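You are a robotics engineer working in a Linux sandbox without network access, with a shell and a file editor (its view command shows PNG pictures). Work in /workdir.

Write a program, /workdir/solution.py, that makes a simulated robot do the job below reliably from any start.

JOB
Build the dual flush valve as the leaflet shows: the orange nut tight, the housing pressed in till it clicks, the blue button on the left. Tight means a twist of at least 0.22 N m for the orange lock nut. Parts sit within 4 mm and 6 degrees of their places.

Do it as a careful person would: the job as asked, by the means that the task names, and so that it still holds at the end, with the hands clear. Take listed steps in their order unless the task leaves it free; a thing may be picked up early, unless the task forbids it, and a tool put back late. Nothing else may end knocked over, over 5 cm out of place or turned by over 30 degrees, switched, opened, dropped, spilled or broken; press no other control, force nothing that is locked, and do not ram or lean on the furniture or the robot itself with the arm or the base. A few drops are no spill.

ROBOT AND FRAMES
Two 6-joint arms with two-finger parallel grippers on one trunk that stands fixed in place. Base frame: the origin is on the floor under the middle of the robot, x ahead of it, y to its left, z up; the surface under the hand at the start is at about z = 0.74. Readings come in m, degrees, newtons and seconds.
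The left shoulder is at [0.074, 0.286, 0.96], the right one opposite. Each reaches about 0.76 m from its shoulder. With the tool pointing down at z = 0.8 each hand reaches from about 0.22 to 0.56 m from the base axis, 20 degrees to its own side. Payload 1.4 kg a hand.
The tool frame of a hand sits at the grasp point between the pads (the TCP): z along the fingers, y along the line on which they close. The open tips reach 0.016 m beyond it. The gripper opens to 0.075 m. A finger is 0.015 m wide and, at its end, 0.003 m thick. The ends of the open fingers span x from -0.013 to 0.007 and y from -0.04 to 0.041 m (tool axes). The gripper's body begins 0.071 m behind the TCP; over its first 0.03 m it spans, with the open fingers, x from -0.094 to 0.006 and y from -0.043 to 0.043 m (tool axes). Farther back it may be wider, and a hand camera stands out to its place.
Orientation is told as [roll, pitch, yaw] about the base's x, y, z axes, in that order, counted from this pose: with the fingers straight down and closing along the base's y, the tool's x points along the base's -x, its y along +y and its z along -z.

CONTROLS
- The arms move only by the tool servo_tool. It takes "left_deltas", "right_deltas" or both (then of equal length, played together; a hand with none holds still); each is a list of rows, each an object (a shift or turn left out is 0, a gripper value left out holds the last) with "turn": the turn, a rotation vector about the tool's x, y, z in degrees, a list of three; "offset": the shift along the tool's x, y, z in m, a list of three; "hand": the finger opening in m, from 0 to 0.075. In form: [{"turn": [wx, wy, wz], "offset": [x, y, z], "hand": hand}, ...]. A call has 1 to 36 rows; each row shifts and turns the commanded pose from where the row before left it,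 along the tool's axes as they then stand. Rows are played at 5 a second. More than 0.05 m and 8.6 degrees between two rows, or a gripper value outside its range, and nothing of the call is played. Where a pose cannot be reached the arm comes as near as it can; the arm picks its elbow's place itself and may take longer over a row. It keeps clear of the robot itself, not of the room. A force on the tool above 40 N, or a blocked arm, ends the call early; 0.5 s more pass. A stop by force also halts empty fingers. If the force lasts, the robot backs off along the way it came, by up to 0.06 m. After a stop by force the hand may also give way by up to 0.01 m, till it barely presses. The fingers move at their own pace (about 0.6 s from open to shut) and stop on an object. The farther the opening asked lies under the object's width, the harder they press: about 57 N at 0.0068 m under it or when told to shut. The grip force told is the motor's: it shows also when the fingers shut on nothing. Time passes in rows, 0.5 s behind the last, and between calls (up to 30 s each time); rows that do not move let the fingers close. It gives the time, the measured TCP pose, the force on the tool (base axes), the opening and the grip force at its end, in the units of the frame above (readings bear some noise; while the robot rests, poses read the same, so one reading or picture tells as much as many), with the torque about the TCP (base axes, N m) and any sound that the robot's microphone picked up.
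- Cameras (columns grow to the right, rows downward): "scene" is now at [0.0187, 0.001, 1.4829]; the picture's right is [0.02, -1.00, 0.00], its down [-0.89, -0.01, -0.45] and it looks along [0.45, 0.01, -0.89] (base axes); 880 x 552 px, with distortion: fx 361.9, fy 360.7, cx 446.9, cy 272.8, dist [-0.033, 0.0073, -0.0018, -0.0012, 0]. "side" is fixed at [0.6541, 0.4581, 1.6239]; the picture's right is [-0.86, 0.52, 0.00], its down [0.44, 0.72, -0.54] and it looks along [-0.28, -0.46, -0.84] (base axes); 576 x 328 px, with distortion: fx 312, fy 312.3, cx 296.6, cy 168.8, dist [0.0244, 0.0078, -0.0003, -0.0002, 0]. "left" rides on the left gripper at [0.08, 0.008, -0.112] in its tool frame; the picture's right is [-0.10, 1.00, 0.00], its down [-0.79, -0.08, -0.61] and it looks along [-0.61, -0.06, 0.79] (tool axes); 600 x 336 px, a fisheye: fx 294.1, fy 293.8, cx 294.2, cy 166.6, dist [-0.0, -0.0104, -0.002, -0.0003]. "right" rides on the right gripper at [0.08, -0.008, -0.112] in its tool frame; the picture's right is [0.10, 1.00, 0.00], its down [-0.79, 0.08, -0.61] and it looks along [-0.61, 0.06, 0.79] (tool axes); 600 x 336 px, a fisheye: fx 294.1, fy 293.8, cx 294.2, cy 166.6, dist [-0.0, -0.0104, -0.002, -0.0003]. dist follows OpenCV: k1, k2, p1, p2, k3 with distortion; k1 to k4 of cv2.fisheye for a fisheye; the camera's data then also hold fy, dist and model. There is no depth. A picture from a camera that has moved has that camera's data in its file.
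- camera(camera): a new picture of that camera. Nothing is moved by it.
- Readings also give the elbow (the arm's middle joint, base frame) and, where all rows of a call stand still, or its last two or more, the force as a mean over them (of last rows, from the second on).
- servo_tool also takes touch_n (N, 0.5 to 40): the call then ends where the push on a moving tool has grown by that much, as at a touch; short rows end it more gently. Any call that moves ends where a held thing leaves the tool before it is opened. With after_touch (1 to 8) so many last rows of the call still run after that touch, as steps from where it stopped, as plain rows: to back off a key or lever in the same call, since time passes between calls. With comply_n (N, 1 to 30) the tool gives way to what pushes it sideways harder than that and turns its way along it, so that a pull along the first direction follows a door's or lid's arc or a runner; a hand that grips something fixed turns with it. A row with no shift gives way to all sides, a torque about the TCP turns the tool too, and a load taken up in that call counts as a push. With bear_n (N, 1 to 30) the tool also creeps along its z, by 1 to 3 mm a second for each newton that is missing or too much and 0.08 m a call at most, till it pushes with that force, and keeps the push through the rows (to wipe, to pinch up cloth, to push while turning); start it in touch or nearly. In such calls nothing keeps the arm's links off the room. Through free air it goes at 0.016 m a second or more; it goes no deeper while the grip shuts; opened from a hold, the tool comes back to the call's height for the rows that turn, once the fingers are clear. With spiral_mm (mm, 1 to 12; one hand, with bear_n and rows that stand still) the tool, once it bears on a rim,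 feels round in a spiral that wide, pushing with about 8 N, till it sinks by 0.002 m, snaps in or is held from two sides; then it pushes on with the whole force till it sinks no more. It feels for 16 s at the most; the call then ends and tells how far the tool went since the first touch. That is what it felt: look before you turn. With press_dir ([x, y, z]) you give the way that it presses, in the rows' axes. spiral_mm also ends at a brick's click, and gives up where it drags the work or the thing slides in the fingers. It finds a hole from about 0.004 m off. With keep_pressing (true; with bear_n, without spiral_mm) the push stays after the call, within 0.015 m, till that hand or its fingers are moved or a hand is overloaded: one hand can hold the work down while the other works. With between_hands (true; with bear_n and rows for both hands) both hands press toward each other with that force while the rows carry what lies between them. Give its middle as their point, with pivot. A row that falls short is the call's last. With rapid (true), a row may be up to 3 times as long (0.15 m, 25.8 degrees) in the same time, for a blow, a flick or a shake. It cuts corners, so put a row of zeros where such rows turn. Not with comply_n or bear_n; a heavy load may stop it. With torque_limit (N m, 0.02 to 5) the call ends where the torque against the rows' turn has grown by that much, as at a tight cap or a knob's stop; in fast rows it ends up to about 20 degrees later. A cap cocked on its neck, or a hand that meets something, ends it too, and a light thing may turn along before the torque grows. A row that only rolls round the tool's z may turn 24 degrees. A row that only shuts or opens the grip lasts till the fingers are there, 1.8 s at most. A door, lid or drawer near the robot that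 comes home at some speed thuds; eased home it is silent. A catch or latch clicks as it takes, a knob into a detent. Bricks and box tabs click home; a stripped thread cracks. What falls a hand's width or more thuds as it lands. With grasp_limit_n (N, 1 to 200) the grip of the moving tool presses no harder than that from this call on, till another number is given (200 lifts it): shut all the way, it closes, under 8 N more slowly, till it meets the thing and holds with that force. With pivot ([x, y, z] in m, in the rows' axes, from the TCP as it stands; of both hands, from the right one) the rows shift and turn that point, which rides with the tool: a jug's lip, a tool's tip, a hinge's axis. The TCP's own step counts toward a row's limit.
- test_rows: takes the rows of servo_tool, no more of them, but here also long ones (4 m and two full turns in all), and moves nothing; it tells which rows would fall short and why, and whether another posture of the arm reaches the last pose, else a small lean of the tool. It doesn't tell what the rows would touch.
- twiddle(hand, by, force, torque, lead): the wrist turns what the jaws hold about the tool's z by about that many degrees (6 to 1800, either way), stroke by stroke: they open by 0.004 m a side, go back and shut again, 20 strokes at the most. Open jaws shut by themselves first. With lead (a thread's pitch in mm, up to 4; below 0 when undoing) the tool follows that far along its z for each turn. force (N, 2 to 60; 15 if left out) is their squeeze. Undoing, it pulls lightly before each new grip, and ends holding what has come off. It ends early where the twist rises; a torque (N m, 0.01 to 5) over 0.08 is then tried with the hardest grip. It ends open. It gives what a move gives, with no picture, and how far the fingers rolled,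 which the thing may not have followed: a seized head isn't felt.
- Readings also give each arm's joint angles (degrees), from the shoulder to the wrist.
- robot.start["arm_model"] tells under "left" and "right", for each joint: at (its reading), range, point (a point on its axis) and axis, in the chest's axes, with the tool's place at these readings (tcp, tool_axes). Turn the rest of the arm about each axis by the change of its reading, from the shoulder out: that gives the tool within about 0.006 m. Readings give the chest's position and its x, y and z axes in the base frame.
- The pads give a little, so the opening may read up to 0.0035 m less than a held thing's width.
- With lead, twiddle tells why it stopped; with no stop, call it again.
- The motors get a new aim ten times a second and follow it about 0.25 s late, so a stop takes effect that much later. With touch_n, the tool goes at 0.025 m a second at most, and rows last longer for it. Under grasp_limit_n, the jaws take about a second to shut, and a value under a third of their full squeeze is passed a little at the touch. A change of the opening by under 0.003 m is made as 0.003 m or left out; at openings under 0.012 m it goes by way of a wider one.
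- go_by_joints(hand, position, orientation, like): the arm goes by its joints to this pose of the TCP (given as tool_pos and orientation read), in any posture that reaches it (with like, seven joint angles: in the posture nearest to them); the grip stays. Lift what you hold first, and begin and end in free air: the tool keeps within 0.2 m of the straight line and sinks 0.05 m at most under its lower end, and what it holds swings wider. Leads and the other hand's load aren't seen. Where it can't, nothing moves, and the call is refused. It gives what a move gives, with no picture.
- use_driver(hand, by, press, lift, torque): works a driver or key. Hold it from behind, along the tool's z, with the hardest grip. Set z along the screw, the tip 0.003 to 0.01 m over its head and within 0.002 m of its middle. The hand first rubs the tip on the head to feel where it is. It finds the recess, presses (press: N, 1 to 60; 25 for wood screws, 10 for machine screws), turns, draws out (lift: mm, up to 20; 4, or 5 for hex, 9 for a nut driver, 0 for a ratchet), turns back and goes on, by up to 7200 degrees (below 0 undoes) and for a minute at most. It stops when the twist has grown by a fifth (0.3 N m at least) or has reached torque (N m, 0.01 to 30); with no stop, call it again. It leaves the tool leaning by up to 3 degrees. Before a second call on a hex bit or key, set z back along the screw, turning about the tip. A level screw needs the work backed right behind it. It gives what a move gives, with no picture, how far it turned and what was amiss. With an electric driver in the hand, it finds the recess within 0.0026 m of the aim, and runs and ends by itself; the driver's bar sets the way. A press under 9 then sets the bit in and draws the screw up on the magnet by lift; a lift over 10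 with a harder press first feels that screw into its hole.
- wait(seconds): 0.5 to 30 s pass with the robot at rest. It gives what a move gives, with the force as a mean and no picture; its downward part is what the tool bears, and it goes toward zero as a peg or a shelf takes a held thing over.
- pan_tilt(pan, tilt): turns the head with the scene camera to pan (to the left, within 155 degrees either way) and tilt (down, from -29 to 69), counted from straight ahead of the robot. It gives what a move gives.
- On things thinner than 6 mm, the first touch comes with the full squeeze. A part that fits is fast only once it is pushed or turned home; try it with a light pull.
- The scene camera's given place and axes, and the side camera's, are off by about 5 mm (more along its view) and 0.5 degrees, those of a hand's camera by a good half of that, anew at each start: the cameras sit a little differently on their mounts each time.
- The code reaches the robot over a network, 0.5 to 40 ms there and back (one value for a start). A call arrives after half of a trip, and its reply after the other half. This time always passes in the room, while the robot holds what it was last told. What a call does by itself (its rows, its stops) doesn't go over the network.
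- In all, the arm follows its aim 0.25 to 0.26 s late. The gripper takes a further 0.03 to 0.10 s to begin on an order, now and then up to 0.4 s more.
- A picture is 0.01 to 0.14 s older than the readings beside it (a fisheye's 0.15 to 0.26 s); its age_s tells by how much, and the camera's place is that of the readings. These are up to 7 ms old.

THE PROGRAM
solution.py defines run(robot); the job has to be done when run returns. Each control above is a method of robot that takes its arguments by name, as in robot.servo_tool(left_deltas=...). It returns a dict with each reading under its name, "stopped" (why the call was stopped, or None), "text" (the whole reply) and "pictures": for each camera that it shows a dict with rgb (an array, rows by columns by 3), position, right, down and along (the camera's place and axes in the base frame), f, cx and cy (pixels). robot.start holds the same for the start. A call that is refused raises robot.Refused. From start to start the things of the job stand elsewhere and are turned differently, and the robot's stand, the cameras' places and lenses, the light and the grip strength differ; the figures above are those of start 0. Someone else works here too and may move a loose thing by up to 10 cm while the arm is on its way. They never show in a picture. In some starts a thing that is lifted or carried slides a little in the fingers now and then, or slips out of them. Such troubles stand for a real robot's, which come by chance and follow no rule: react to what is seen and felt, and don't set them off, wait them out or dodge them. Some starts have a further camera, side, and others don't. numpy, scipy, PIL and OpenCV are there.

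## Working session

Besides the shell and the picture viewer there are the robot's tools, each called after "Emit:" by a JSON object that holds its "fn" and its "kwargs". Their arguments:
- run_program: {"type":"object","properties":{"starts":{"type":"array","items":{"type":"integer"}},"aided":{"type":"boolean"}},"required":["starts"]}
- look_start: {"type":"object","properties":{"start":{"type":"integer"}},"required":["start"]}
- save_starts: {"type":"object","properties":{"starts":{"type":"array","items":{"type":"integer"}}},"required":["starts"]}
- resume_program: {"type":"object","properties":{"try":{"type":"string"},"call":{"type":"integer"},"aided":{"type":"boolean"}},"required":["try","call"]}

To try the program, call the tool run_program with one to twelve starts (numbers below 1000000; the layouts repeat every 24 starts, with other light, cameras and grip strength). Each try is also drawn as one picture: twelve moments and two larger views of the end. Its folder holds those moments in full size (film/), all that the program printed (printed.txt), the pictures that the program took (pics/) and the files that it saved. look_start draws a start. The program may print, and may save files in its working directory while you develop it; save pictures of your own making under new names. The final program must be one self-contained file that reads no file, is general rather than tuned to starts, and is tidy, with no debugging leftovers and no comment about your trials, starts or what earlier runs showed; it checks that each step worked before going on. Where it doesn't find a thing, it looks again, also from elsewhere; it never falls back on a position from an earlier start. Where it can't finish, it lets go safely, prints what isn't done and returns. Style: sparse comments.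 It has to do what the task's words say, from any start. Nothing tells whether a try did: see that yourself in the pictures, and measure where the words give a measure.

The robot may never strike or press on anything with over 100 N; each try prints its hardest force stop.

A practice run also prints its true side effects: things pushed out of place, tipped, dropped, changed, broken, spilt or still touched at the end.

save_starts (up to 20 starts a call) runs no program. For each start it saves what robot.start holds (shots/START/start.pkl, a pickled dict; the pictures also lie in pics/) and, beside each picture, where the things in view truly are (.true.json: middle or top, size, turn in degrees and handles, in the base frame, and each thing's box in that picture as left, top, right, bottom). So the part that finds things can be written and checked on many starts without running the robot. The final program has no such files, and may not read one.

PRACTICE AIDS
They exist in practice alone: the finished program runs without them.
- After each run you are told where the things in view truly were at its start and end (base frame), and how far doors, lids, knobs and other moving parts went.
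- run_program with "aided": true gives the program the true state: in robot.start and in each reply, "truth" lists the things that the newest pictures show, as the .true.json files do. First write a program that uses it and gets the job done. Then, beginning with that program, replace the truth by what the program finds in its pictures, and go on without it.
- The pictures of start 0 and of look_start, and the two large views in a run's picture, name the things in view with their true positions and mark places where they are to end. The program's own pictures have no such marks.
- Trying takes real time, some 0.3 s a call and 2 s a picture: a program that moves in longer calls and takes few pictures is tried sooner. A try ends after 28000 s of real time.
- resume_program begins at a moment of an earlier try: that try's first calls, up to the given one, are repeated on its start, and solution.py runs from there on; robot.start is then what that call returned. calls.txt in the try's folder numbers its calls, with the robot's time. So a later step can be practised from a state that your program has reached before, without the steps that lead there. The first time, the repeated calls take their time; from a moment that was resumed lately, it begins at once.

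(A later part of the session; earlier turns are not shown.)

View /workdir/shots/0/pics/000_scene.png

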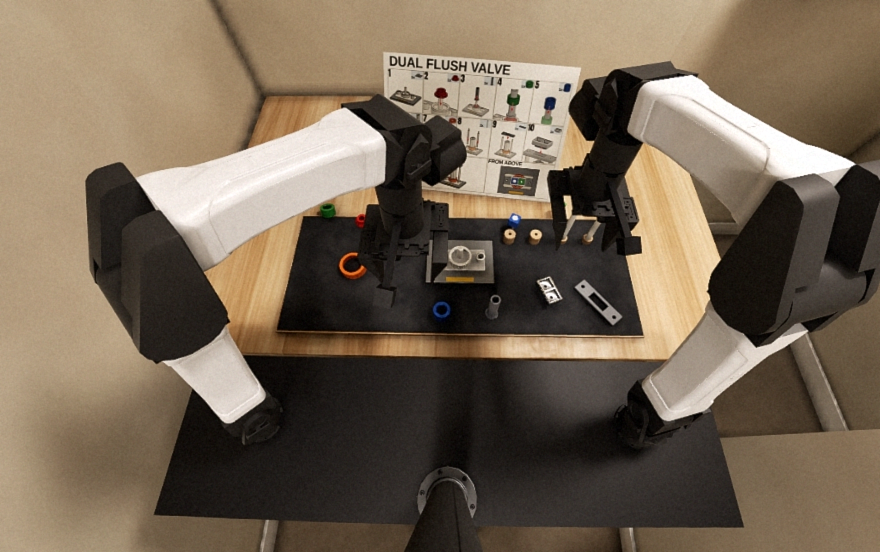

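```bash
cd /workdir; cat > tools_truth.py <<'E'
import json,glob,sys
def truth(s):
    out={}
    for f in sorted(glob.glob(f'shots/{s}/pics/*.true.json')):
        for t in json.load(open(f))['things']:
            k=(t['name'],tuple(t['centre']))
            out.setdefault(k,t)
    return list(out.values())
if __name__=='__main__':
    T={s:truth(s) for s in range(24)}
    names=sorted({t['name'] for s in T for t in T[s]})
    for n in names:
        print(n)
        for s in T:
            print('  ',s,' | '.join(f"{t['centre']} y{t['yaw']} t{t['tilt']} z{t['foot_top_z']} {t['size'] if s<2 else ''} {[k for k in t if k not in ('name','centre','size','yaw','tilt','foot_top_z','box')] or ''}" for t in T[s] if t['name']==n))
E
python3 tools_truth.py
```

```text
black work board
   0 [0.39, -0.02, 0.757] y-90.0 t0 z[0.74, 0.775] [0.78, 0.3, 0.035] 
   1 [0.39, 0.03, 0.757] y-90.0 t0 z[0.74, 0.775] [0.78, 0.3, 0.035] 
   2 [0.49, -0.02, 0.757] y-90.0 t0 z[0.74, 0.775]  
   3 [0.39, -0.02, 0.757] y-90.0 t0 z[0.74, 0.775]  
   4 [0.49, -0.07, 0.757] y-90.0 t0 z[0.74, 0.775]  
   5 [0.44, 0.13, 0.757] y-90.0 t0 z[0.74, 0.775]  
   6 [0.44, -0.07, 0.757] y-90.0 t0 z[0.74, 0.775]  
   7 [0.49, 0.13, 0.757] y-90.0 t0 z[0.74, 0.775]  
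   8 [0.39, 0.08, 0.757] y-90.0 t0 z[0.74, 0.775]  
   9 [0.39, -0.07, 0.757] y-90.0 t0 z[0.74, 0.775]  
   10 [0.44, 0.08, 0.757] y-90.0 t0 z[0.74, 0.775]  
   11 [0.39, 0.08, 0.757] y-90.0 t0 z[0.74, 0.775]  
   12 [0.44, 0.03, 0.757] y-90.0 t0 z[0.74, 0.775]  
   13 [0.39, 0.03, 0.757] y-90.0 t0 z[0.74, 0.775]  
   14 [0.39, 0.03, 0.757] y-90.0 t0 z[0.74, 0.775]  
   15 [0.44, 0.08, 0.757] y-90.0 t0 z[0.74, 0.775]  
   16 [0.44, -0.02, 0.757] y-90.0 t0 z[0.74, 0.775]  
   17 [0.49, -0.07, 0.757] y-90.0 t0 z[0.74, 0.775]  
   18 [0.44, 0.13, 0.757] y-90.0 t0 z[0.74, 0.775]  
   19 [0.49, 0.03, 0.757] y-90.0 t0 z[0.74, 0.775]  
   20 
   21 [0.39, 0.03, 0.757] y-90.0 t0 z[0.74, 0.775]  
   22 [0.39, -0.07, 0.757] y-90.0 t0 z[0.74, 0.775]  
   23 [0.39, 0.03, 0.757] y-90.0 t0 z[0.74, 0.775]  
blue push button
   0 [0.504, -0.145, 0.773] y-117.0 t0 z[0.749, 0.797] [0.023, 0.023, 0.048] 
   1 [0.491, -0.101, 0.773] y-179.0 t0 z[0.749, 0.797] [0.023, 0.023, 0.048] 
   2 [0.514, -0.139, 0.773] y63.0 t0 z[0.749, 0.797]  
   3 [0.522, -0.099, 0.773] y140.0 t0 z[0.749, 0.797]  
   4 [0.462, -0.189, 0.773] y73.0 t0 z[0.749, 0.797]  
   5 [0.488, 0.003, 0.773] y159.0 t0 z[0.749, 0.797]  
   6 [0.568, -0.09, 0.773] y-83.0 t0 z[0.749, 0.797]  
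   7 [0.621, 0.024, 0.773] y-113.0 t0 z[0.749, 0.797]  
   8 [0.533, 0.058, 0.773] y120.0 t0 z[0.749, 0.797]  
   9 [0.528, -0.131, 0.773] y94.0 t0 z[0.749, 0.797]  
   10 [0.478, -0.064, 0.773] y-115.0 t0 z[0.749, 0.797]  
   11 [0.537, 0.012, 0.773] y167.0 t0 z[0.749, 0.797]  
   12 [0.483, -0.093, 0.773] y-52.0 t0 z[0.749, 0.797]  
   13 [0.407, -0.078, 0.773] y-114.0 t0 z[0.749, 0.797]  
   14 [0.53, -0.085, 0.773] y-76.0 t0 z[0.749, 0.797]  
   15 [0.542, -0.007, 0.773] y100.0 t0 z[0.749, 0.797]  
   16 [0.548, -0.094, 0.773] y36.0 t0 z[0.749, 0.797]  
   17 [0.544, -0.173, 0.773] y-160.0 t0 z[0.749, 0.797]  
   18 [0.525, -0.008, 0.773] y48.0 t0 z[0.749, 0.797]  
   19 [0.6, -0.076, 0.773] y-36.0 t0 z[0.749, 0.797]  
   20 [0.575, -0.185, 0.773] y-90.0 t0 z[0.749, 0.797]  
   21 [0.535, -0.049, 0.773] y-47.0 t0 z[0.749, 0.797]  
   22 [0.537, -0.153, 0.773] y44.0 t0 z[0.749, 0.797]  
   23 [0.529, -0.051, 0.773] y159.0 t0 z[0.749, 0.797]  
blue valve float
   0 [0.285, 0.018, 0.764] y-11.0 t0 z[0.749, 0.779] [0.035, 0.033, 0.03] 
   1 [0.245, 0.148, 0.764] y178.0 t0 z[0.749, 0.779] [0.035, 0.033, 0.03] 
   2 [0.396, 0.358, 0.764] y15.0 t0 z[0.749, 0.779]  
   3 [0.379, 0.113, 0.764] y129.0 t0 z[0.749, 0.779]  
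   4 [0.476, 0.044, 0.764] y-78.0 t0 z[0.749, 0.779]  
   5 [0.389, 0.451, 0.764] y173.0 t0 z[0.749, 0.779]  
   6 [0.3, -0.016, 0.764] y172.0 t0 z[0.749, 0.779]  
   7 [0.398, 0.469, 0.764] y50.0 t0 z[0.749, 0.779]  
   8 [0.267, 0.153, 0.764] y74.0 t0 z[0.749, 0.779]  
   9 [0.294, 0.067, 0.764] y-100.0 t0 z[0.749, 0.779]  
   10 [0.453, 0.455, 0.764] y78.0 t0 z[0.749, 0.779]  
   11 [0.421, 0.234, 0.764] y-64.0 t0 z[0.749, 0.779]  
   12 [0.519, 0.317, 0.764] y-155.0 t0 z[0.749, 0.779]  
   13 [0.429, 0.224, 0.764] y49.0 t0 z[0.749, 0.779]  
   14 [0.296, 0.363, 0.764] y10.0 t0 z[0.749, 0.779]  
   15 [0.408, 0.335, 0.764] y93.0 t0 z[0.749, 0.779]  
   16 [0.575, 0.325, 0.764] y81.0 t0 z[0.749, 0.779]  
   17 [0.404, 0.284, 0.764] y57.0 t0 z[0.749, 0.779]  
   18 [0.349, 0.201, 0.764] y35.0 t0 z[0.749, 0.779]  
   19 [0.622, 0.108, 0.764] y122.0 t0 z[0.749, 0.779]  
   20 [0.324, 0.147, 0.76] y87.0 t18 z[0.74, 0.779]  
   21 [0.29, 0.058, 0.764] y-114.0 t0 z[0.749, 0.779]  
   22 [0.314, -0.005, 0.764] y-128.0 t0 z[0.749, 0.779]  
   23 [0.224, 0.146, 0.76] y-165.0 t18 z[0.739, 0.78]  
bridge leg
   0 [0.475, -0.26, 0.817] y-90.0 t0 z[0.749, 0.885] [0.012, 0.012, 0.136]  | [0.475, -0.32, 0.817] y-90.0 t0 z[0.749, 0.885] [0.012, 0.012, 0.136] 
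   1 [0.475, -0.21, 0.817] y-90.0 t0 z[0.749, 0.885] [0.012, 0.012, 0.136]  | [0.475, -0.27, 0.817] y-90.0 t0 z[0.749, 0.885] [0.012, 0.012, 0.136] 
   2 [0.575, -0.26, 0.817] y-90.0 t0 z[0.749, 0.885]   | [0.575, -0.32, 0.817] y-90.0 t0 z[0.749, 0.885]  
   3 [0.475, -0.26, 0.817] y-90.0 t0 z[0.749, 0.885]   | [0.475, -0.32, 0.817] y-90.0 t0 z[0.749, 0.885]  
   4 [0.575, -0.31, 0.817] y-90.0 t0 z[0.749, 0.885]   | [0.575, -0.37, 0.817] y-90.0 t0 z[0.749, 0.885]  
   5 [0.525, -0.11, 0.817] y-90.0 t0 z[0.749, 0.885]   | [0.525, -0.17, 0.817] y-90.0 t0 z[0.749, 0.885]  
   6 [0.525, -0.31, 0.817] y-90.0 t0 z[0.749, 0.885]   | [0.525, -0.37, 0.817] y-90.0 t0 z[0.749, 0.885]  
   7 [0.575, -0.11, 0.817] y-90.0 t0 z[0.749, 0.885]   | [0.575, -0.17, 0.817] y-90.0 t0 z[0.749, 0.885]  
   8 [0.475, -0.16, 0.817] y-90.0 t0 z[0.749, 0.885]   | [0.475, -0.22, 0.817] y-90.0 t0 z[0.749, 0.885]  
   9 [0.475, -0.31, 0.817] y-90.0 t0 z[0.749, 0.885]   | [0.475, -0.37, 0.817] y-90.0 t0 z[0.749, 0.885]  
   10 [0.525, -0.16, 0.817] y-90.0 t0 z[0.749, 0.885]   | [0.525, -0.22, 0.817] y-90.0 t0 z[0.749, 0.885]  
   11 [0.475, -0.16, 0.817] y-90.0 t0 z[0.749, 0.885]   | [0.475, -0.22, 0.817] y-90.0 t0 z[0.749, 0.885]  
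   12 [0.525, -0.21, 0.817] y-90.0 t0 z[0.749, 0.885]   | [0.525, -0.27, 0.817] y-90.0 t0 z[0.749, 0.885]  
   13 [0.475, -0.21, 0.817] y-90.0 t0 z[0.749, 0.885]   | [0.475, -0.27, 0.817] y-90.0 t0 z[0.749, 0.885]  
   14 [0.475, -0.21, 0.817] y-90.0 t0 z[0.749, 0.885]   | [0.475, -0.27, 0.817] y-90.0 t0 z[0.749, 0.885]  
   15 [0.525, -0.16, 0.817] y-90.0 t0 z[0.749, 0.885]   | [0.525, -0.22, 0.817] y-90.0 t0 z[0.749, 0.885]  
   16 [0.525, -0.26, 0.817] y-90.0 t0 z[0.749, 0.885]   | [0.525, -0.32, 0.817] y-90.0 t0 z[0.749, 0.885]  
   17 [0.575, -0.31, 0.817] y-90.0 t0 z[0.749, 0.885]   | [0.575, -0.37, 0.817] y-90.0 t0 z[0.749, 0.885]  
   18 [0.525, -0.11, 0.817] y-90.0 t0 z[0.749, 0.885]   | [0.525, -0.17, 0.817] y-90.0 t0 z[0.749, 0.885]  
   19 [0.575, -0.21, 0.817] y-90.0 t0 z[0.749, 0.885]   | [0.575, -0.27, 0.817] y-90.0 t0 z[0.749, 0.885]  
   20 [0.575, -0.31, 0.817] y-90.0 t0 z[0.749, 0.885]   | [0.575, -0.37, 0.817] y-90.0 t0 z[0.749, 0.885]  
   21 [0.475, -0.21, 0.817] y-90.0 t0 z[0.749, 0.885]   | [0.475, -0.27, 0.817] y-90.0 t0 z[0.749, 0.885]  
   22 [0.475, -0.31, 0.817] y-90.0 t0 z[0.749, 0.885]   | [0.475, -0.37, 0.817] y-90.0 t0 z[0.749, 0.885]  
   23 [0.475, -0.21, 0.817] y-90.0 t0 z[0.749, 0.885]   | [0.475, -0.27, 0.817] y-90.0 t0 z[0.749, 0.885]  
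button housing
   0 [0.336, -0.212, 0.761] y22.0 t0 z[0.749, 0.773] [0.06, 0.034, 0.024] 
   1 [0.405, -0.343, 0.761] y-72.0 t0 z[0.749, 0.773] [0.06, 0.034, 0.024] 
   2 [0.388, -0.175, 0.761] y-57.0 t0 z[0.749, 0.773]  
   3 [0.265, -0.125, 0.761] y50.0 t0 z[0.749, 0.773]  
   4 [0.361, -0.306, 0.761] y64.0 t0 z[0.749, 0.773]  
   5 [0.276, -0.097, 0.752] y-96.0 t3 z[0.74, 0.765]  
   6 [0.346, -0.225, 0.761] y-149.0 t0 z[0.749, 0.773]  
   7 [0.363, -0.116, 0.761] y-22.0 t0 z[0.749, 0.773]  
   8 [0.283, -0.054, 0.761] y-27.0 t0 z[0.749, 0.773]  
   9 [0.395, -0.383, 0.761] y-13.0 t0 z[0.749, 0.773]  
   10 [0.315, -0.105, 0.761] y-8.0 t0 z[0.749, 0.773]  
   11 [0.341, -0.103, 0.761] y-4.0 t0 z[0.749, 0.773]  
   12 [0.415, -0.144, 0.761] y88.0 t0 z[0.749, 0.773]  
   13 [0.223, -0.163, 0.754] y-104.0 t28 z[0.736, 0.773]  
   14 [0.399, -0.247, 0.761] y-124.0 t0 z[0.749, 0.773]  
   15 [0.328, -0.168, 0.761] y19.0 t0 z[0.749, 0.773]  
   16 [0.337, -0.287, 0.761] y-46.0 t0 z[0.749, 0.773]  
   17 [0.355, -0.272, 0.761] y12.0 t0 z[0.749, 0.773]  
   18 [0.31, -0.096, 0.761] y162.0 t0 z[0.749, 0.773]  
   19 [0.381, -0.104, 0.761] y-13.0 t0 z[0.749, 0.773]  
   20 [0.355, -0.335, 0.761] y81.0 t0 z[0.749, 0.773]  
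   21 [0.323, -0.251, 0.761] y-176.0 t0 z[0.749, 0.773]  
   22 [0.345, -0.236, 0.761] y-35.0 t0 z[0.749, 0.773]  
   23 [0.308, -0.206, 0.761] y73.0 t0 z[0.749, 0.773]  
float cage
   0 [0.465, 0.117, 0.79] y109.0 t0 z[0.749, 0.831] [0.05, 0.048, 0.082] 
   1 [0.373, 0.254, 0.79] y97.0 t0 z[0.749, 0.831] [0.05, 0.048, 0.082] 
   2 [0.611, 0.143, 0.79] y-128.0 t0 z[0.749, 0.831]  
   3 [0.326, 0.348, 0.79] y-113.0 t0 z[0.749, 0.831]  
   4 [0.41, 0.263, 0.79] y2.0 t0 z[0.749, 0.831]  
   5 [0.566, 0.115, 0.79] y-116.0 t0 z[0.749, 0.831]  
   6 [0.293, 0.175, 0.79] y-57.0 t0 z[0.749, 0.831]  
   7 [0.572, 0.433, 0.79] y-102.0 t0 z[0.749, 0.831]  
   8 [0.241, 0.351, 0.79] y151.0 t0 z[0.749, 0.831]  
   9 [0.381, 0.256, 0.79] y-118.0 t0 z[0.749, 0.831]  
   10 [0.32, 0.429, 0.79] y-152.0 t0 z[0.749, 0.831]  
   11 [0.292, 0.418, 0.79] y180.0 t0 z[0.749, 0.831]  
   12 [0.572, 0.006, 0.79] y32.0 t0 z[0.749, 0.831]  
   13 [0.267, 0.198, 0.79] y-40.0 t0 z[0.749, 0.831]  
   14 [0.442, 0.415, 0.79] y-89.0 t0 z[0.749, 0.831]  
   15 [0.567, 0.069, 0.79] y81.0 t0 z[0.749, 0.831]  
   16 [0.554, 0.229, 0.79] y-179.0 t0 z[0.749, 0.831]  
   17 [0.317, 0.09, 0.786] y122.0 t13 z[0.738, 0.833]  
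   18 [0.334, 0.395, 0.79] y26.0 t0 z[0.749, 0.831]  
   19 [0.464, 0.407, 0.79] y143.0 t0 z[0.749, 0.831]  
   20 [0.521, 0.134, 0.79] y-104.0 t0 z[0.749, 0.831]  
   21 [0.421, 0.261, 0.79] y-118.0 t0 z[0.749, 0.831]  
   22 [0.42, 0.189, 0.79] y-55.0 t0 z[0.749, 0.831]  
   23 [0.456, 0.209, 0.79] y-23.0 t0 z[0.749, 0.831]  
flush valve outlet
   0 [0.41, -0.02, 0.784] y-90.0 t0 z[0.749, 0.819] [0.15, 0.11, 0.07] 
   1 [0.41, 0.03, 0.784] y-90.0 t0 z[0.749, 0.819] [0.15, 0.11, 0.07] 
   2 [0.51, -0.02, 0.784] y-90.0 t0 z[0.749, 0.819]  
   3 [0.41, -0.02, 0.784] y-90.0 t0 z[0.749, 0.819]  
   4 [0.51, -0.07, 0.784] y-90.0 t0 z[0.749, 0.819]  
   5 [0.46, 0.13, 0.784] y-90.0 t0 z[0.749, 0.819]  
   6 [0.46, -0.07, 0.784] y-90.0 t0 z[0.749, 0.819]  
   7 [0.51, 0.13, 0.784] y-90.0 t0 z[0.749, 0.819]  
   8 [0.41, 0.08, 0.784] y-90.0 t0 z[0.749, 0.819]  
   9 [0.41, -0.07, 0.784] y-90.0 t0 z[0.749, 0.819]  
   10 [0.46, 0.08, 0.784] y-90.0 t0 z[0.749, 0.819]  
   11 [0.41, 0.08, 0.784] y-90.0 t0 z[0.749, 0.819]  
   12 [0.46, 0.03, 0.784] y-90.0 t0 z[0.749, 0.819]  
   13 [0.41, 0.03, 0.784] y-90.0 t0 z[0.749, 0.819]  
   14 [0.41, 0.03, 0.784] y-90.0 t0 z[0.749, 0.819]  
   15 [0.46, 0.08, 0.784] y-90.0 t0 z[0.749, 0.819]  
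   16 [0.46, -0.02, 0.784] y-90.0 t0 z[0.749, 0.819]  
   17 [0.51, -0.07, 0.784] y-90.0 t0 z[0.749, 0.819]  
   18 [0.46, 0.13, 0.784] y-90.0 t0 z[0.749, 0.819]  
   19 [0.51, 0.03, 0.784] y-90.0 t0 z[0.749, 0.819]  
   20 
   21 [0.41, 0.03, 0.784] y-90.0 t0 z[0.749, 0.819]  
   22 [0.41, -0.07, 0.784] y-90.0 t0 z[0.749, 0.819]  
   23 [0.41, 0.03, 0.784] y-90.0 t0 z[0.749, 0.819]  
green push button
   0 [0.554, -0.257, 0.764] y40.0 t0 z[0.74, 0.788] [0.023, 0.023, 0.048] 
   1 [0.525, -0.278, 0.773] y-26.0 t0 z[0.749, 0.797] [0.023, 0.023, 0.048] 
   2 [0.463, -0.193, 0.773] y-34.0 t0 z[0.749, 0.797]  
   3 [0.413, -0.196, 0.773] y119.0 t0 z[0.749, 0.797]  
   4 [0.618, -0.256, 0.773] y11.0 t0 z[0.749, 0.797]  
   5 [0.506, -0.06, 0.773] y88.0 t0 z[0.749, 0.797]  
   6 [0.563, -0.25, 0.773] y-10.0 t0 z[0.749, 0.797]  
   7 [0.489, -0.018, 0.773] y141.0 t0 z[0.749, 0.797]  
   8 [0.494, -0.018, 0.773] y47.0 t0 z[0.749, 0.797]  
   9 [0.528, -0.201, 0.773] y147.0 t0 z[0.749, 0.797]  
   10 [0.489, -0.11, 0.773] y-146.0 t0 z[0.749, 0.797]  
   11 [0.424, -0.095, 0.773] y22.0 t0 z[0.749, 0.797]  
   12 [0.585, -0.112, 0.773] y-46.0 t0 z[0.749, 0.797]  
   13 [0.471, -0.175, 0.773] y-36.0 t0 z[0.749, 0.797]  
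   14 [0.52, -0.152, 0.773] y106.0 t0 z[0.749, 0.797]  
   15 [0.525, -0.06, 0.773] y-120.0 t0 z[0.749, 0.797]  
   16 [0.586, -0.196, 0.773] y91.0 t0 z[0.749, 0.797]  
   17 [0.633, -0.311, 0.773] y-164.0 t0 z[0.749, 0.797]  
   18 [0.378, -0.025, 0.773] y57.0 t0 z[0.749, 0.797]  
   19 [0.495, -0.127, 0.773] y153.0 t0 z[0.749, 0.797]  
   20 [0.53, -0.348, 0.773] y-22.0 t0 z[0.749, 0.797]  
   21 [0.53, -0.104, 0.773] y-129.0 t0 z[0.749, 0.797]  
   22 [0.518, -0.205, 0.773] y-49.0 t0 z[0.749, 0.797]  
   23 [0.435, -0.114, 0.773] y-109.0 t0 z[0.749, 0.797]  
green valve float
   0 [0.549, 0.305, 0.756] y-117.0 t23 z[0.738, 0.774] [0.035, 0.033, 0.02] 
   1 [0.478, 0.384, 0.759] y19.0 t0 z[0.749, 0.769] [0.035, 0.033, 0.02] 
   2 [0.394, 0.227, 0.759] y167.0 t0 z[0.749, 0.769]  
   3 [0.226, 0.298, 0.755] y117.0 t18 z[0.738, 0.772]  
   4 [0.612, 0.227, 0.759] y170.0 t0 z[0.749, 0.769]  
   5 [0.318, 0.349, 0.759] y29.0 t0 z[0.749, 0.769]  
   6 [0.442, 0.085, 0.759] y151.0 t0 z[0.749, 0.769]  
   7 [0.466, 0.254, 0.759] y168.0 t0 z[0.749, 0.769]  
   8 [0.398, 0.242, 0.759] y92.0 t0 z[0.749, 0.769]  
   9 [0.267, 0.128, 0.759] y-102.0 t0 z[0.749, 0.769]  
   10 [0.552, 0.394, 0.759] y-105.0 t0 z[0.749, 0.769]  
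   11 [0.247, 0.058, 0.759] y-166.0 t0 z[0.749, 0.769]  
   12 [0.34, 0.081, 0.759] y161.0 t0 z[0.749, 0.769]  
   13 [0.394, 0.405, 0.759] y-93.0 t0 z[0.749, 0.769]  
   14 [0.395, 0.147, 0.759] y34.0 t0 z[0.749, 0.769]  
   15 [0.352, 0.439, 0.759] y-10.0 t0 z[0.749, 0.769]  
   16 [0.3, 0.176, 0.759] y127.0 t0 z[0.749, 0.769]  
   17 [0.467, 0.08, 0.759] y55.0 t0 z[0.749, 0.769]  
   18 [0.363, 0.121, 0.759] y-154.0 t0 z[0.749, 0.769]  
   19 [0.504, 0.27, 0.759] y139.0 t0 z[0.749, 0.769]  
   20 [0.416, 0.043, 0.759] y-29.0 t0 z[0.749, 0.769]  
   21 [0.537, 0.365, 0.759] y-99.0 t0 z[0.749, 0.769]  
   22 [0.496, -0.027, 0.759] y93.0 t0 z[0.749, 0.769]  
   23 [0.258, 0.214, 0.759] y-37.0 t0 z[0.749, 0.769]  
orange lock nut
   0 [0.395, 0.221, 0.758] y107.0 t0 z[0.749, 0.768] [0.058, 0.058, 0.019] 
   1 [0.469, 0.268, 0.758] y124.0 t0 z[0.749, 0.768] [0.058, 0.058, 0.019] 
   2 [0.484, 0.376, 0.757] y51.0 t16 z[0.737, 0.777]  
   3 [0.382, 0.2, 0.758] y-140.0 t0 z[0.749, 0.768]  
   4 [0.535, 0.226, 0.758] y77.0 t0 z[0.749, 0.768]  
   5 [0.395, 0.273, 0.758] y-2.0 t0 z[0.749, 0.768]  
   6 [0.482, 0.278, 0.758] y-47.0 t0 z[0.749, 0.768]  
   7 [0.389, 0.357, 0.758] y-83.0 t0 z[0.749, 0.768]  
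   8 [0.379, 0.383, 0.758] y-106.0 t0 z[0.749, 0.768]  
   9 [0.479, 0.236, 0.758] y139.0 t0 z[0.749, 0.768]  
   10 [0.413, 0.373, 0.758] y44.0 t0 z[0.749, 0.768]  
   11 [0.426, 0.428, 0.758] y-67.0 t0 z[0.749, 0.768]  
   12 [0.43, 0.23, 0.758] y-61.0 t0 z[0.749, 0.768]  
   13 [0.46, 0.425, 0.758] y-13.0 t17 z[0.738, 0.777]  
   14 [0.514, 0.248, 0.758] y144.0 t0 z[0.749, 0.768]  
   15 [0.584, 0.41, 0.758] y-130.0 t0 z[0.749, 0.768]  
   16 [0.472, 0.338, 0.758] y140.0 t0 z[0.749, 0.768]  
   17 [0.482, 0.254, 0.758] y-104.0 t0 z[0.749, 0.768]  
   18 [0.375, 0.483, 0.758] y-7.0 t0 z[0.749, 0.768]  
   19 [0.621, 0.333, 0.758] y-27.0 t0 z[0.749, 0.768]  
   20 [0.515, 0.257, 0.758] y-2.0 t0 z[0.749, 0.768]  
   21 [0.512, 0.266, 0.758] y120.0 t0 z[0.749, 0.768]  
   22 [0.5, 0.245, 0.758] y-4.0 t0 z[0.749, 0.768]  
   23 [0.39, 0.352, 0.758] y-37.0 t0 z[0.749, 0.768]  
overflow tube
   0 [0.288, -0.088, 0.789] y-33.0 t0 z[0.749, 0.829] [0.028, 0.027, 0.08] 
   1 [0.353, 0.353, 0.789] y-34.0 t0 z[0.749, 0.829] [0.028, 0.027, 0.08] 
   2 [0.637, 0.251, 0.789] y30.0 t0 z[0.749, 0.829]  
   3 [0.519, -0.165, 0.789] y166.0 t0 z[0.749, 0.829]  
   4 [0.409, 0.145, 0.789] y104.0 t0 z[0.749, 0.829]  
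   5 [0.3, 0.218, 0.789] y177.0 t0 z[0.749, 0.829]  
   6 [0.499, 0.155, 0.789] y180.0 t0 z[0.749, 0.829]  
   7 [0.379, 0.109, 0.789] y137.0 t0 z[0.749, 0.829]  
   8 [0.309, 0.312, 0.789] y115.0 t0 z[0.749, 0.829]  
   9 [0.261, -0.18, 0.789] y-58.0 t0 z[0.749, 0.829]  
   10 [0.417, 0.231, 0.789] y106.0 t0 z[0.749, 0.829]  
   11 [0.555, 0.377, 0.78] y-13.0 t0 z[0.74, 0.82]  
   12 [0.307, -0.11, 0.789] y131.0 t0 z[0.749, 0.829]  
   13 [0.244, 0.327, 0.789] y-145.0 t0 z[0.749, 0.829]  
   14 [0.369, 0.211, 0.789] y-4.0 t0 z[0.749, 0.829]  
   15 [0.465, 0.405, 0.789] y-42.0 t0 z[0.749, 0.829]  
   16 [0.405, 0.239, 0.789] y-175.0 t0 z[0.749, 0.829]  
   17 [0.475, 0.372, 0.752] y168.0 t93 z[0.732, 0.771]  
   18 [0.382, 0.293, 0.789] y-56.0 t0 z[0.749, 0.829]  
   19 [0.384, 0.289, 0.789] y-106.0 t0 z[0.749, 0.829]  
   20 [0.532, -0.185, 0.789] y-55.0 t0 z[0.749, 0.829]  
   21 [0.259, -0.034, 0.789] y92.0 t0 z[0.749, 0.829]  
   22 [0.26, -0.107, 0.789] y5.0 t0 z[0.749, 0.829]  
   23 [0.251, -0.096, 0.789] y-37.0 t0 z[0.749, 0.829]  
red valve seal
   0 [0.522, 0.217, 0.756] y-24.0 t0 z[0.749, 0.764] [0.036, 0.034, 0.015] 
   1 [0.308, 0.068, 0.756] y22.0 t0 z[0.749, 0.764] [0.036, 0.034, 0.015] 
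   2 [0.413, -0.048, 0.756] y-43.0 t0 z[0.749, 0.764]  
   3 [0.264, 0.146, 0.756] y-44.0 t0 z[0.749, 0.764]  
   4 [0.378, -0.078, 0.756] y-54.0 t0 z[0.749, 0.764]  
   5 [0.584, 0.286, 0.756] y20.0 t0 z[0.749, 0.764]  
   6 [0.579, 0.105, 0.756] y174.0 t0 z[0.749, 0.764]  
   7 [0.461, 0.44, 0.756] y55.0 t0 z[0.749, 0.764]  
   8 [0.517, 0.353, 0.756] y171.0 t0 z[0.749, 0.764]  
   9 [0.316, -0.092, 0.756] y-19.0 t0 z[0.749, 0.764]  
   10 [0.359, 0.053, 0.756] y-20.0 t0 z[0.749, 0.764]  
   11 [0.288, -0.012, 0.756] y167.0 t0 z[0.749, 0.764]  
   12 [0.373, -0.076, 0.756] y-84.0 t0 z[0.749, 0.764]  
   13 [0.31, 0.117, 0.756] y79.0 t0 z[0.749, 0.764]  
   14 [0.523, 0.02, 0.756] y-49.0 t0 z[0.749, 0.764]  
   15 [0.352, 0.301, 0.756] y89.0 t0 z[0.749, 0.764]  
   16 [0.318, -0.002, 0.756] y-177.0 t0 z[0.749, 0.764]  
   17 [0.407, -0.153, 0.756] y3.0 t0 z[0.749, 0.764]  
   18 [0.476, 0.452, 0.756] y-112.0 t0 z[0.749, 0.764]  
   19 [0.365, -0.019, 0.756] y-61.0 t0 z[0.749, 0.764]  
   20 [0.633, 0.147, 0.756] y66.0 t0 z[0.749, 0.764]  
   21 [0.246, 0.118, 0.756] y79.0 t0 z[0.749, 0.764]  
   22 [0.496, 0.124, 0.756] y-60.0 t0 z[0.749, 0.764]  
   23 [0.313, 0.083, 0.756] y-176.0 t0 z[0.749, 0.764]  
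valve bridge
   0 [0.315, -0.318, 0.754] y38.0 t0 z[0.749, 0.76] [0.112, 0.032, 0.011] 
   1 [0.277, -0.103, 0.754] y-68.0 t0 z[0.749, 0.76] [0.112, 0.032, 0.011] 
   2 [0.365, 0.064, 0.754] y-45.0 t0 z[0.749, 0.76]  
   3 [0.307, -0.302, 0.754] y-164.0 t0 z[0.749, 0.76]  
   4 [0.482, -0.417, 0.754] y-147.0 t0 z[0.749, 0.76]  
   5 [0.582, -0.215, 0.754] y-77.0 t0 z[0.749, 0.76]  
   6 [0.339, -0.346, 0.754] y80.0 t0 z[0.749, 0.76]  
   7 [0.565, -0.268, 0.753] y117.0 t8 z[0.74, 0.767]  
   8 [0.338, -0.184, 0.754] y-71.0 t0 z[0.749, 0.76]  
   9 [0.418, -0.265, 0.754] y81.0 t0 z[0.749, 0.76]  
   10 [0.416, -0.203, 0.754] y-11.0 t0 z[0.749, 0.76]  
   11 [0.321, -0.208, 0.754] y18.0 t0 z[0.749, 0.76]  
   12 [0.443, -0.261, 0.754] y-108.0 t0 z[0.749, 0.76]  
   13 [0.358, -0.177, 0.754] y-54.0 t0 z[0.749, 0.76]  
   14 [0.386, -0.099, 0.754] y-180.0 t0 z[0.749, 0.76]  
   15 [0.329, 0.03, 0.754] y130.0 t0 z[0.749, 0.76]  
   16 [0.335, -0.158, 0.754] y28.0 t0 z[0.749, 0.76]  
   17 [0.366, -0.019, 0.754] y108.0 t0 z[0.749, 0.76]  
   18 [0.537, -0.266, 0.753] y9.0 t18 z[0.74, 0.766]  
   19 [0.507, 0.154, 0.754] y-174.0 t0 z[0.749, 0.76]  
   20 [0.395, -0.145, 0.754] y-71.0 t0 z[0.749, 0.76]  
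   21 [0.351, -0.155, 0.754] y-144.0 t0 z[0.749, 0.76]  
   22 [0.372, -0.401, 0.754] y22.0 t0 z[0.749, 0.76]  
   23 [0.484, -0.328, 0.754] y-17.0 t0 z[0.749, 0.76]  
valve leaflet
   0 [0.71, -0.051, 0.873] y-97.0 t0 z[0.74, 1.005] [0.42, 0.193, 0.265] 
   1 [0.68, 0.113, 0.873] y-94.0 t0 z[0.74, 1.005] [0.42, 0.193, 0.265] 
   2 
   3 [0.678, -0.077, 0.873] y-91.0 t0 z[0.74, 1.005]  
   4 
   5 
   6 
   7 
   8 [0.68, 0.069, 0.873] y-91.0 t0 z[0.74, 1.005]  
   9 [0.666, 0.021, 0.873] y-87.0 t0 z[0.74, 1.005]  
   10 [0.753, 0.141, 0.873] y-81.0 t0 z[0.74, 1.005]  
   11 [0.688, 0.024, 0.873] y-91.0 t0 z[0.74, 1.005]  
   12 
   13 [0.672, 0.071, 0.873] y-85.0 t0 z[0.74, 1.005]  
   14 [0.69, -0.069, 0.873] y-94.0 t0 z[0.74, 1.005]  
   15 [0.755, 0.13, 0.873] y-84.0 t0 z[0.74, 1.005]  
   16 
   17 
   18 [0.743, 0.095, 0.873] y-94.0 t0 z[0.74, 1.005]  
   19 
   20 
   21 [0.708, 0.034, 0.873] y-80.0 t0 z[0.74, 1.005]  
   22 [0.701, -0.009, 0.873] y-84.0 t0 z[0.74, 1.005]  
   23 [0.683, 0.099, 0.873] y-82.0 t0 z[0.74, 1.005]  
```

```bash
cd /workdir; mkdir -p view; python3 -c "
import cv2,numpy as np
for g in range(2):
    ims=[cv2.imread(f'shots/{s}/pics/000_scene.png')[30:370,200:720] for s in range(g*12,g*12+12)]
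    m=np.vstack([np.hstack(ims[i*3:i*3+3]) for i in range(4)])
    cv2.imwrite(f'view/m{g}.png',m)
"
```

```text
(no output)
```

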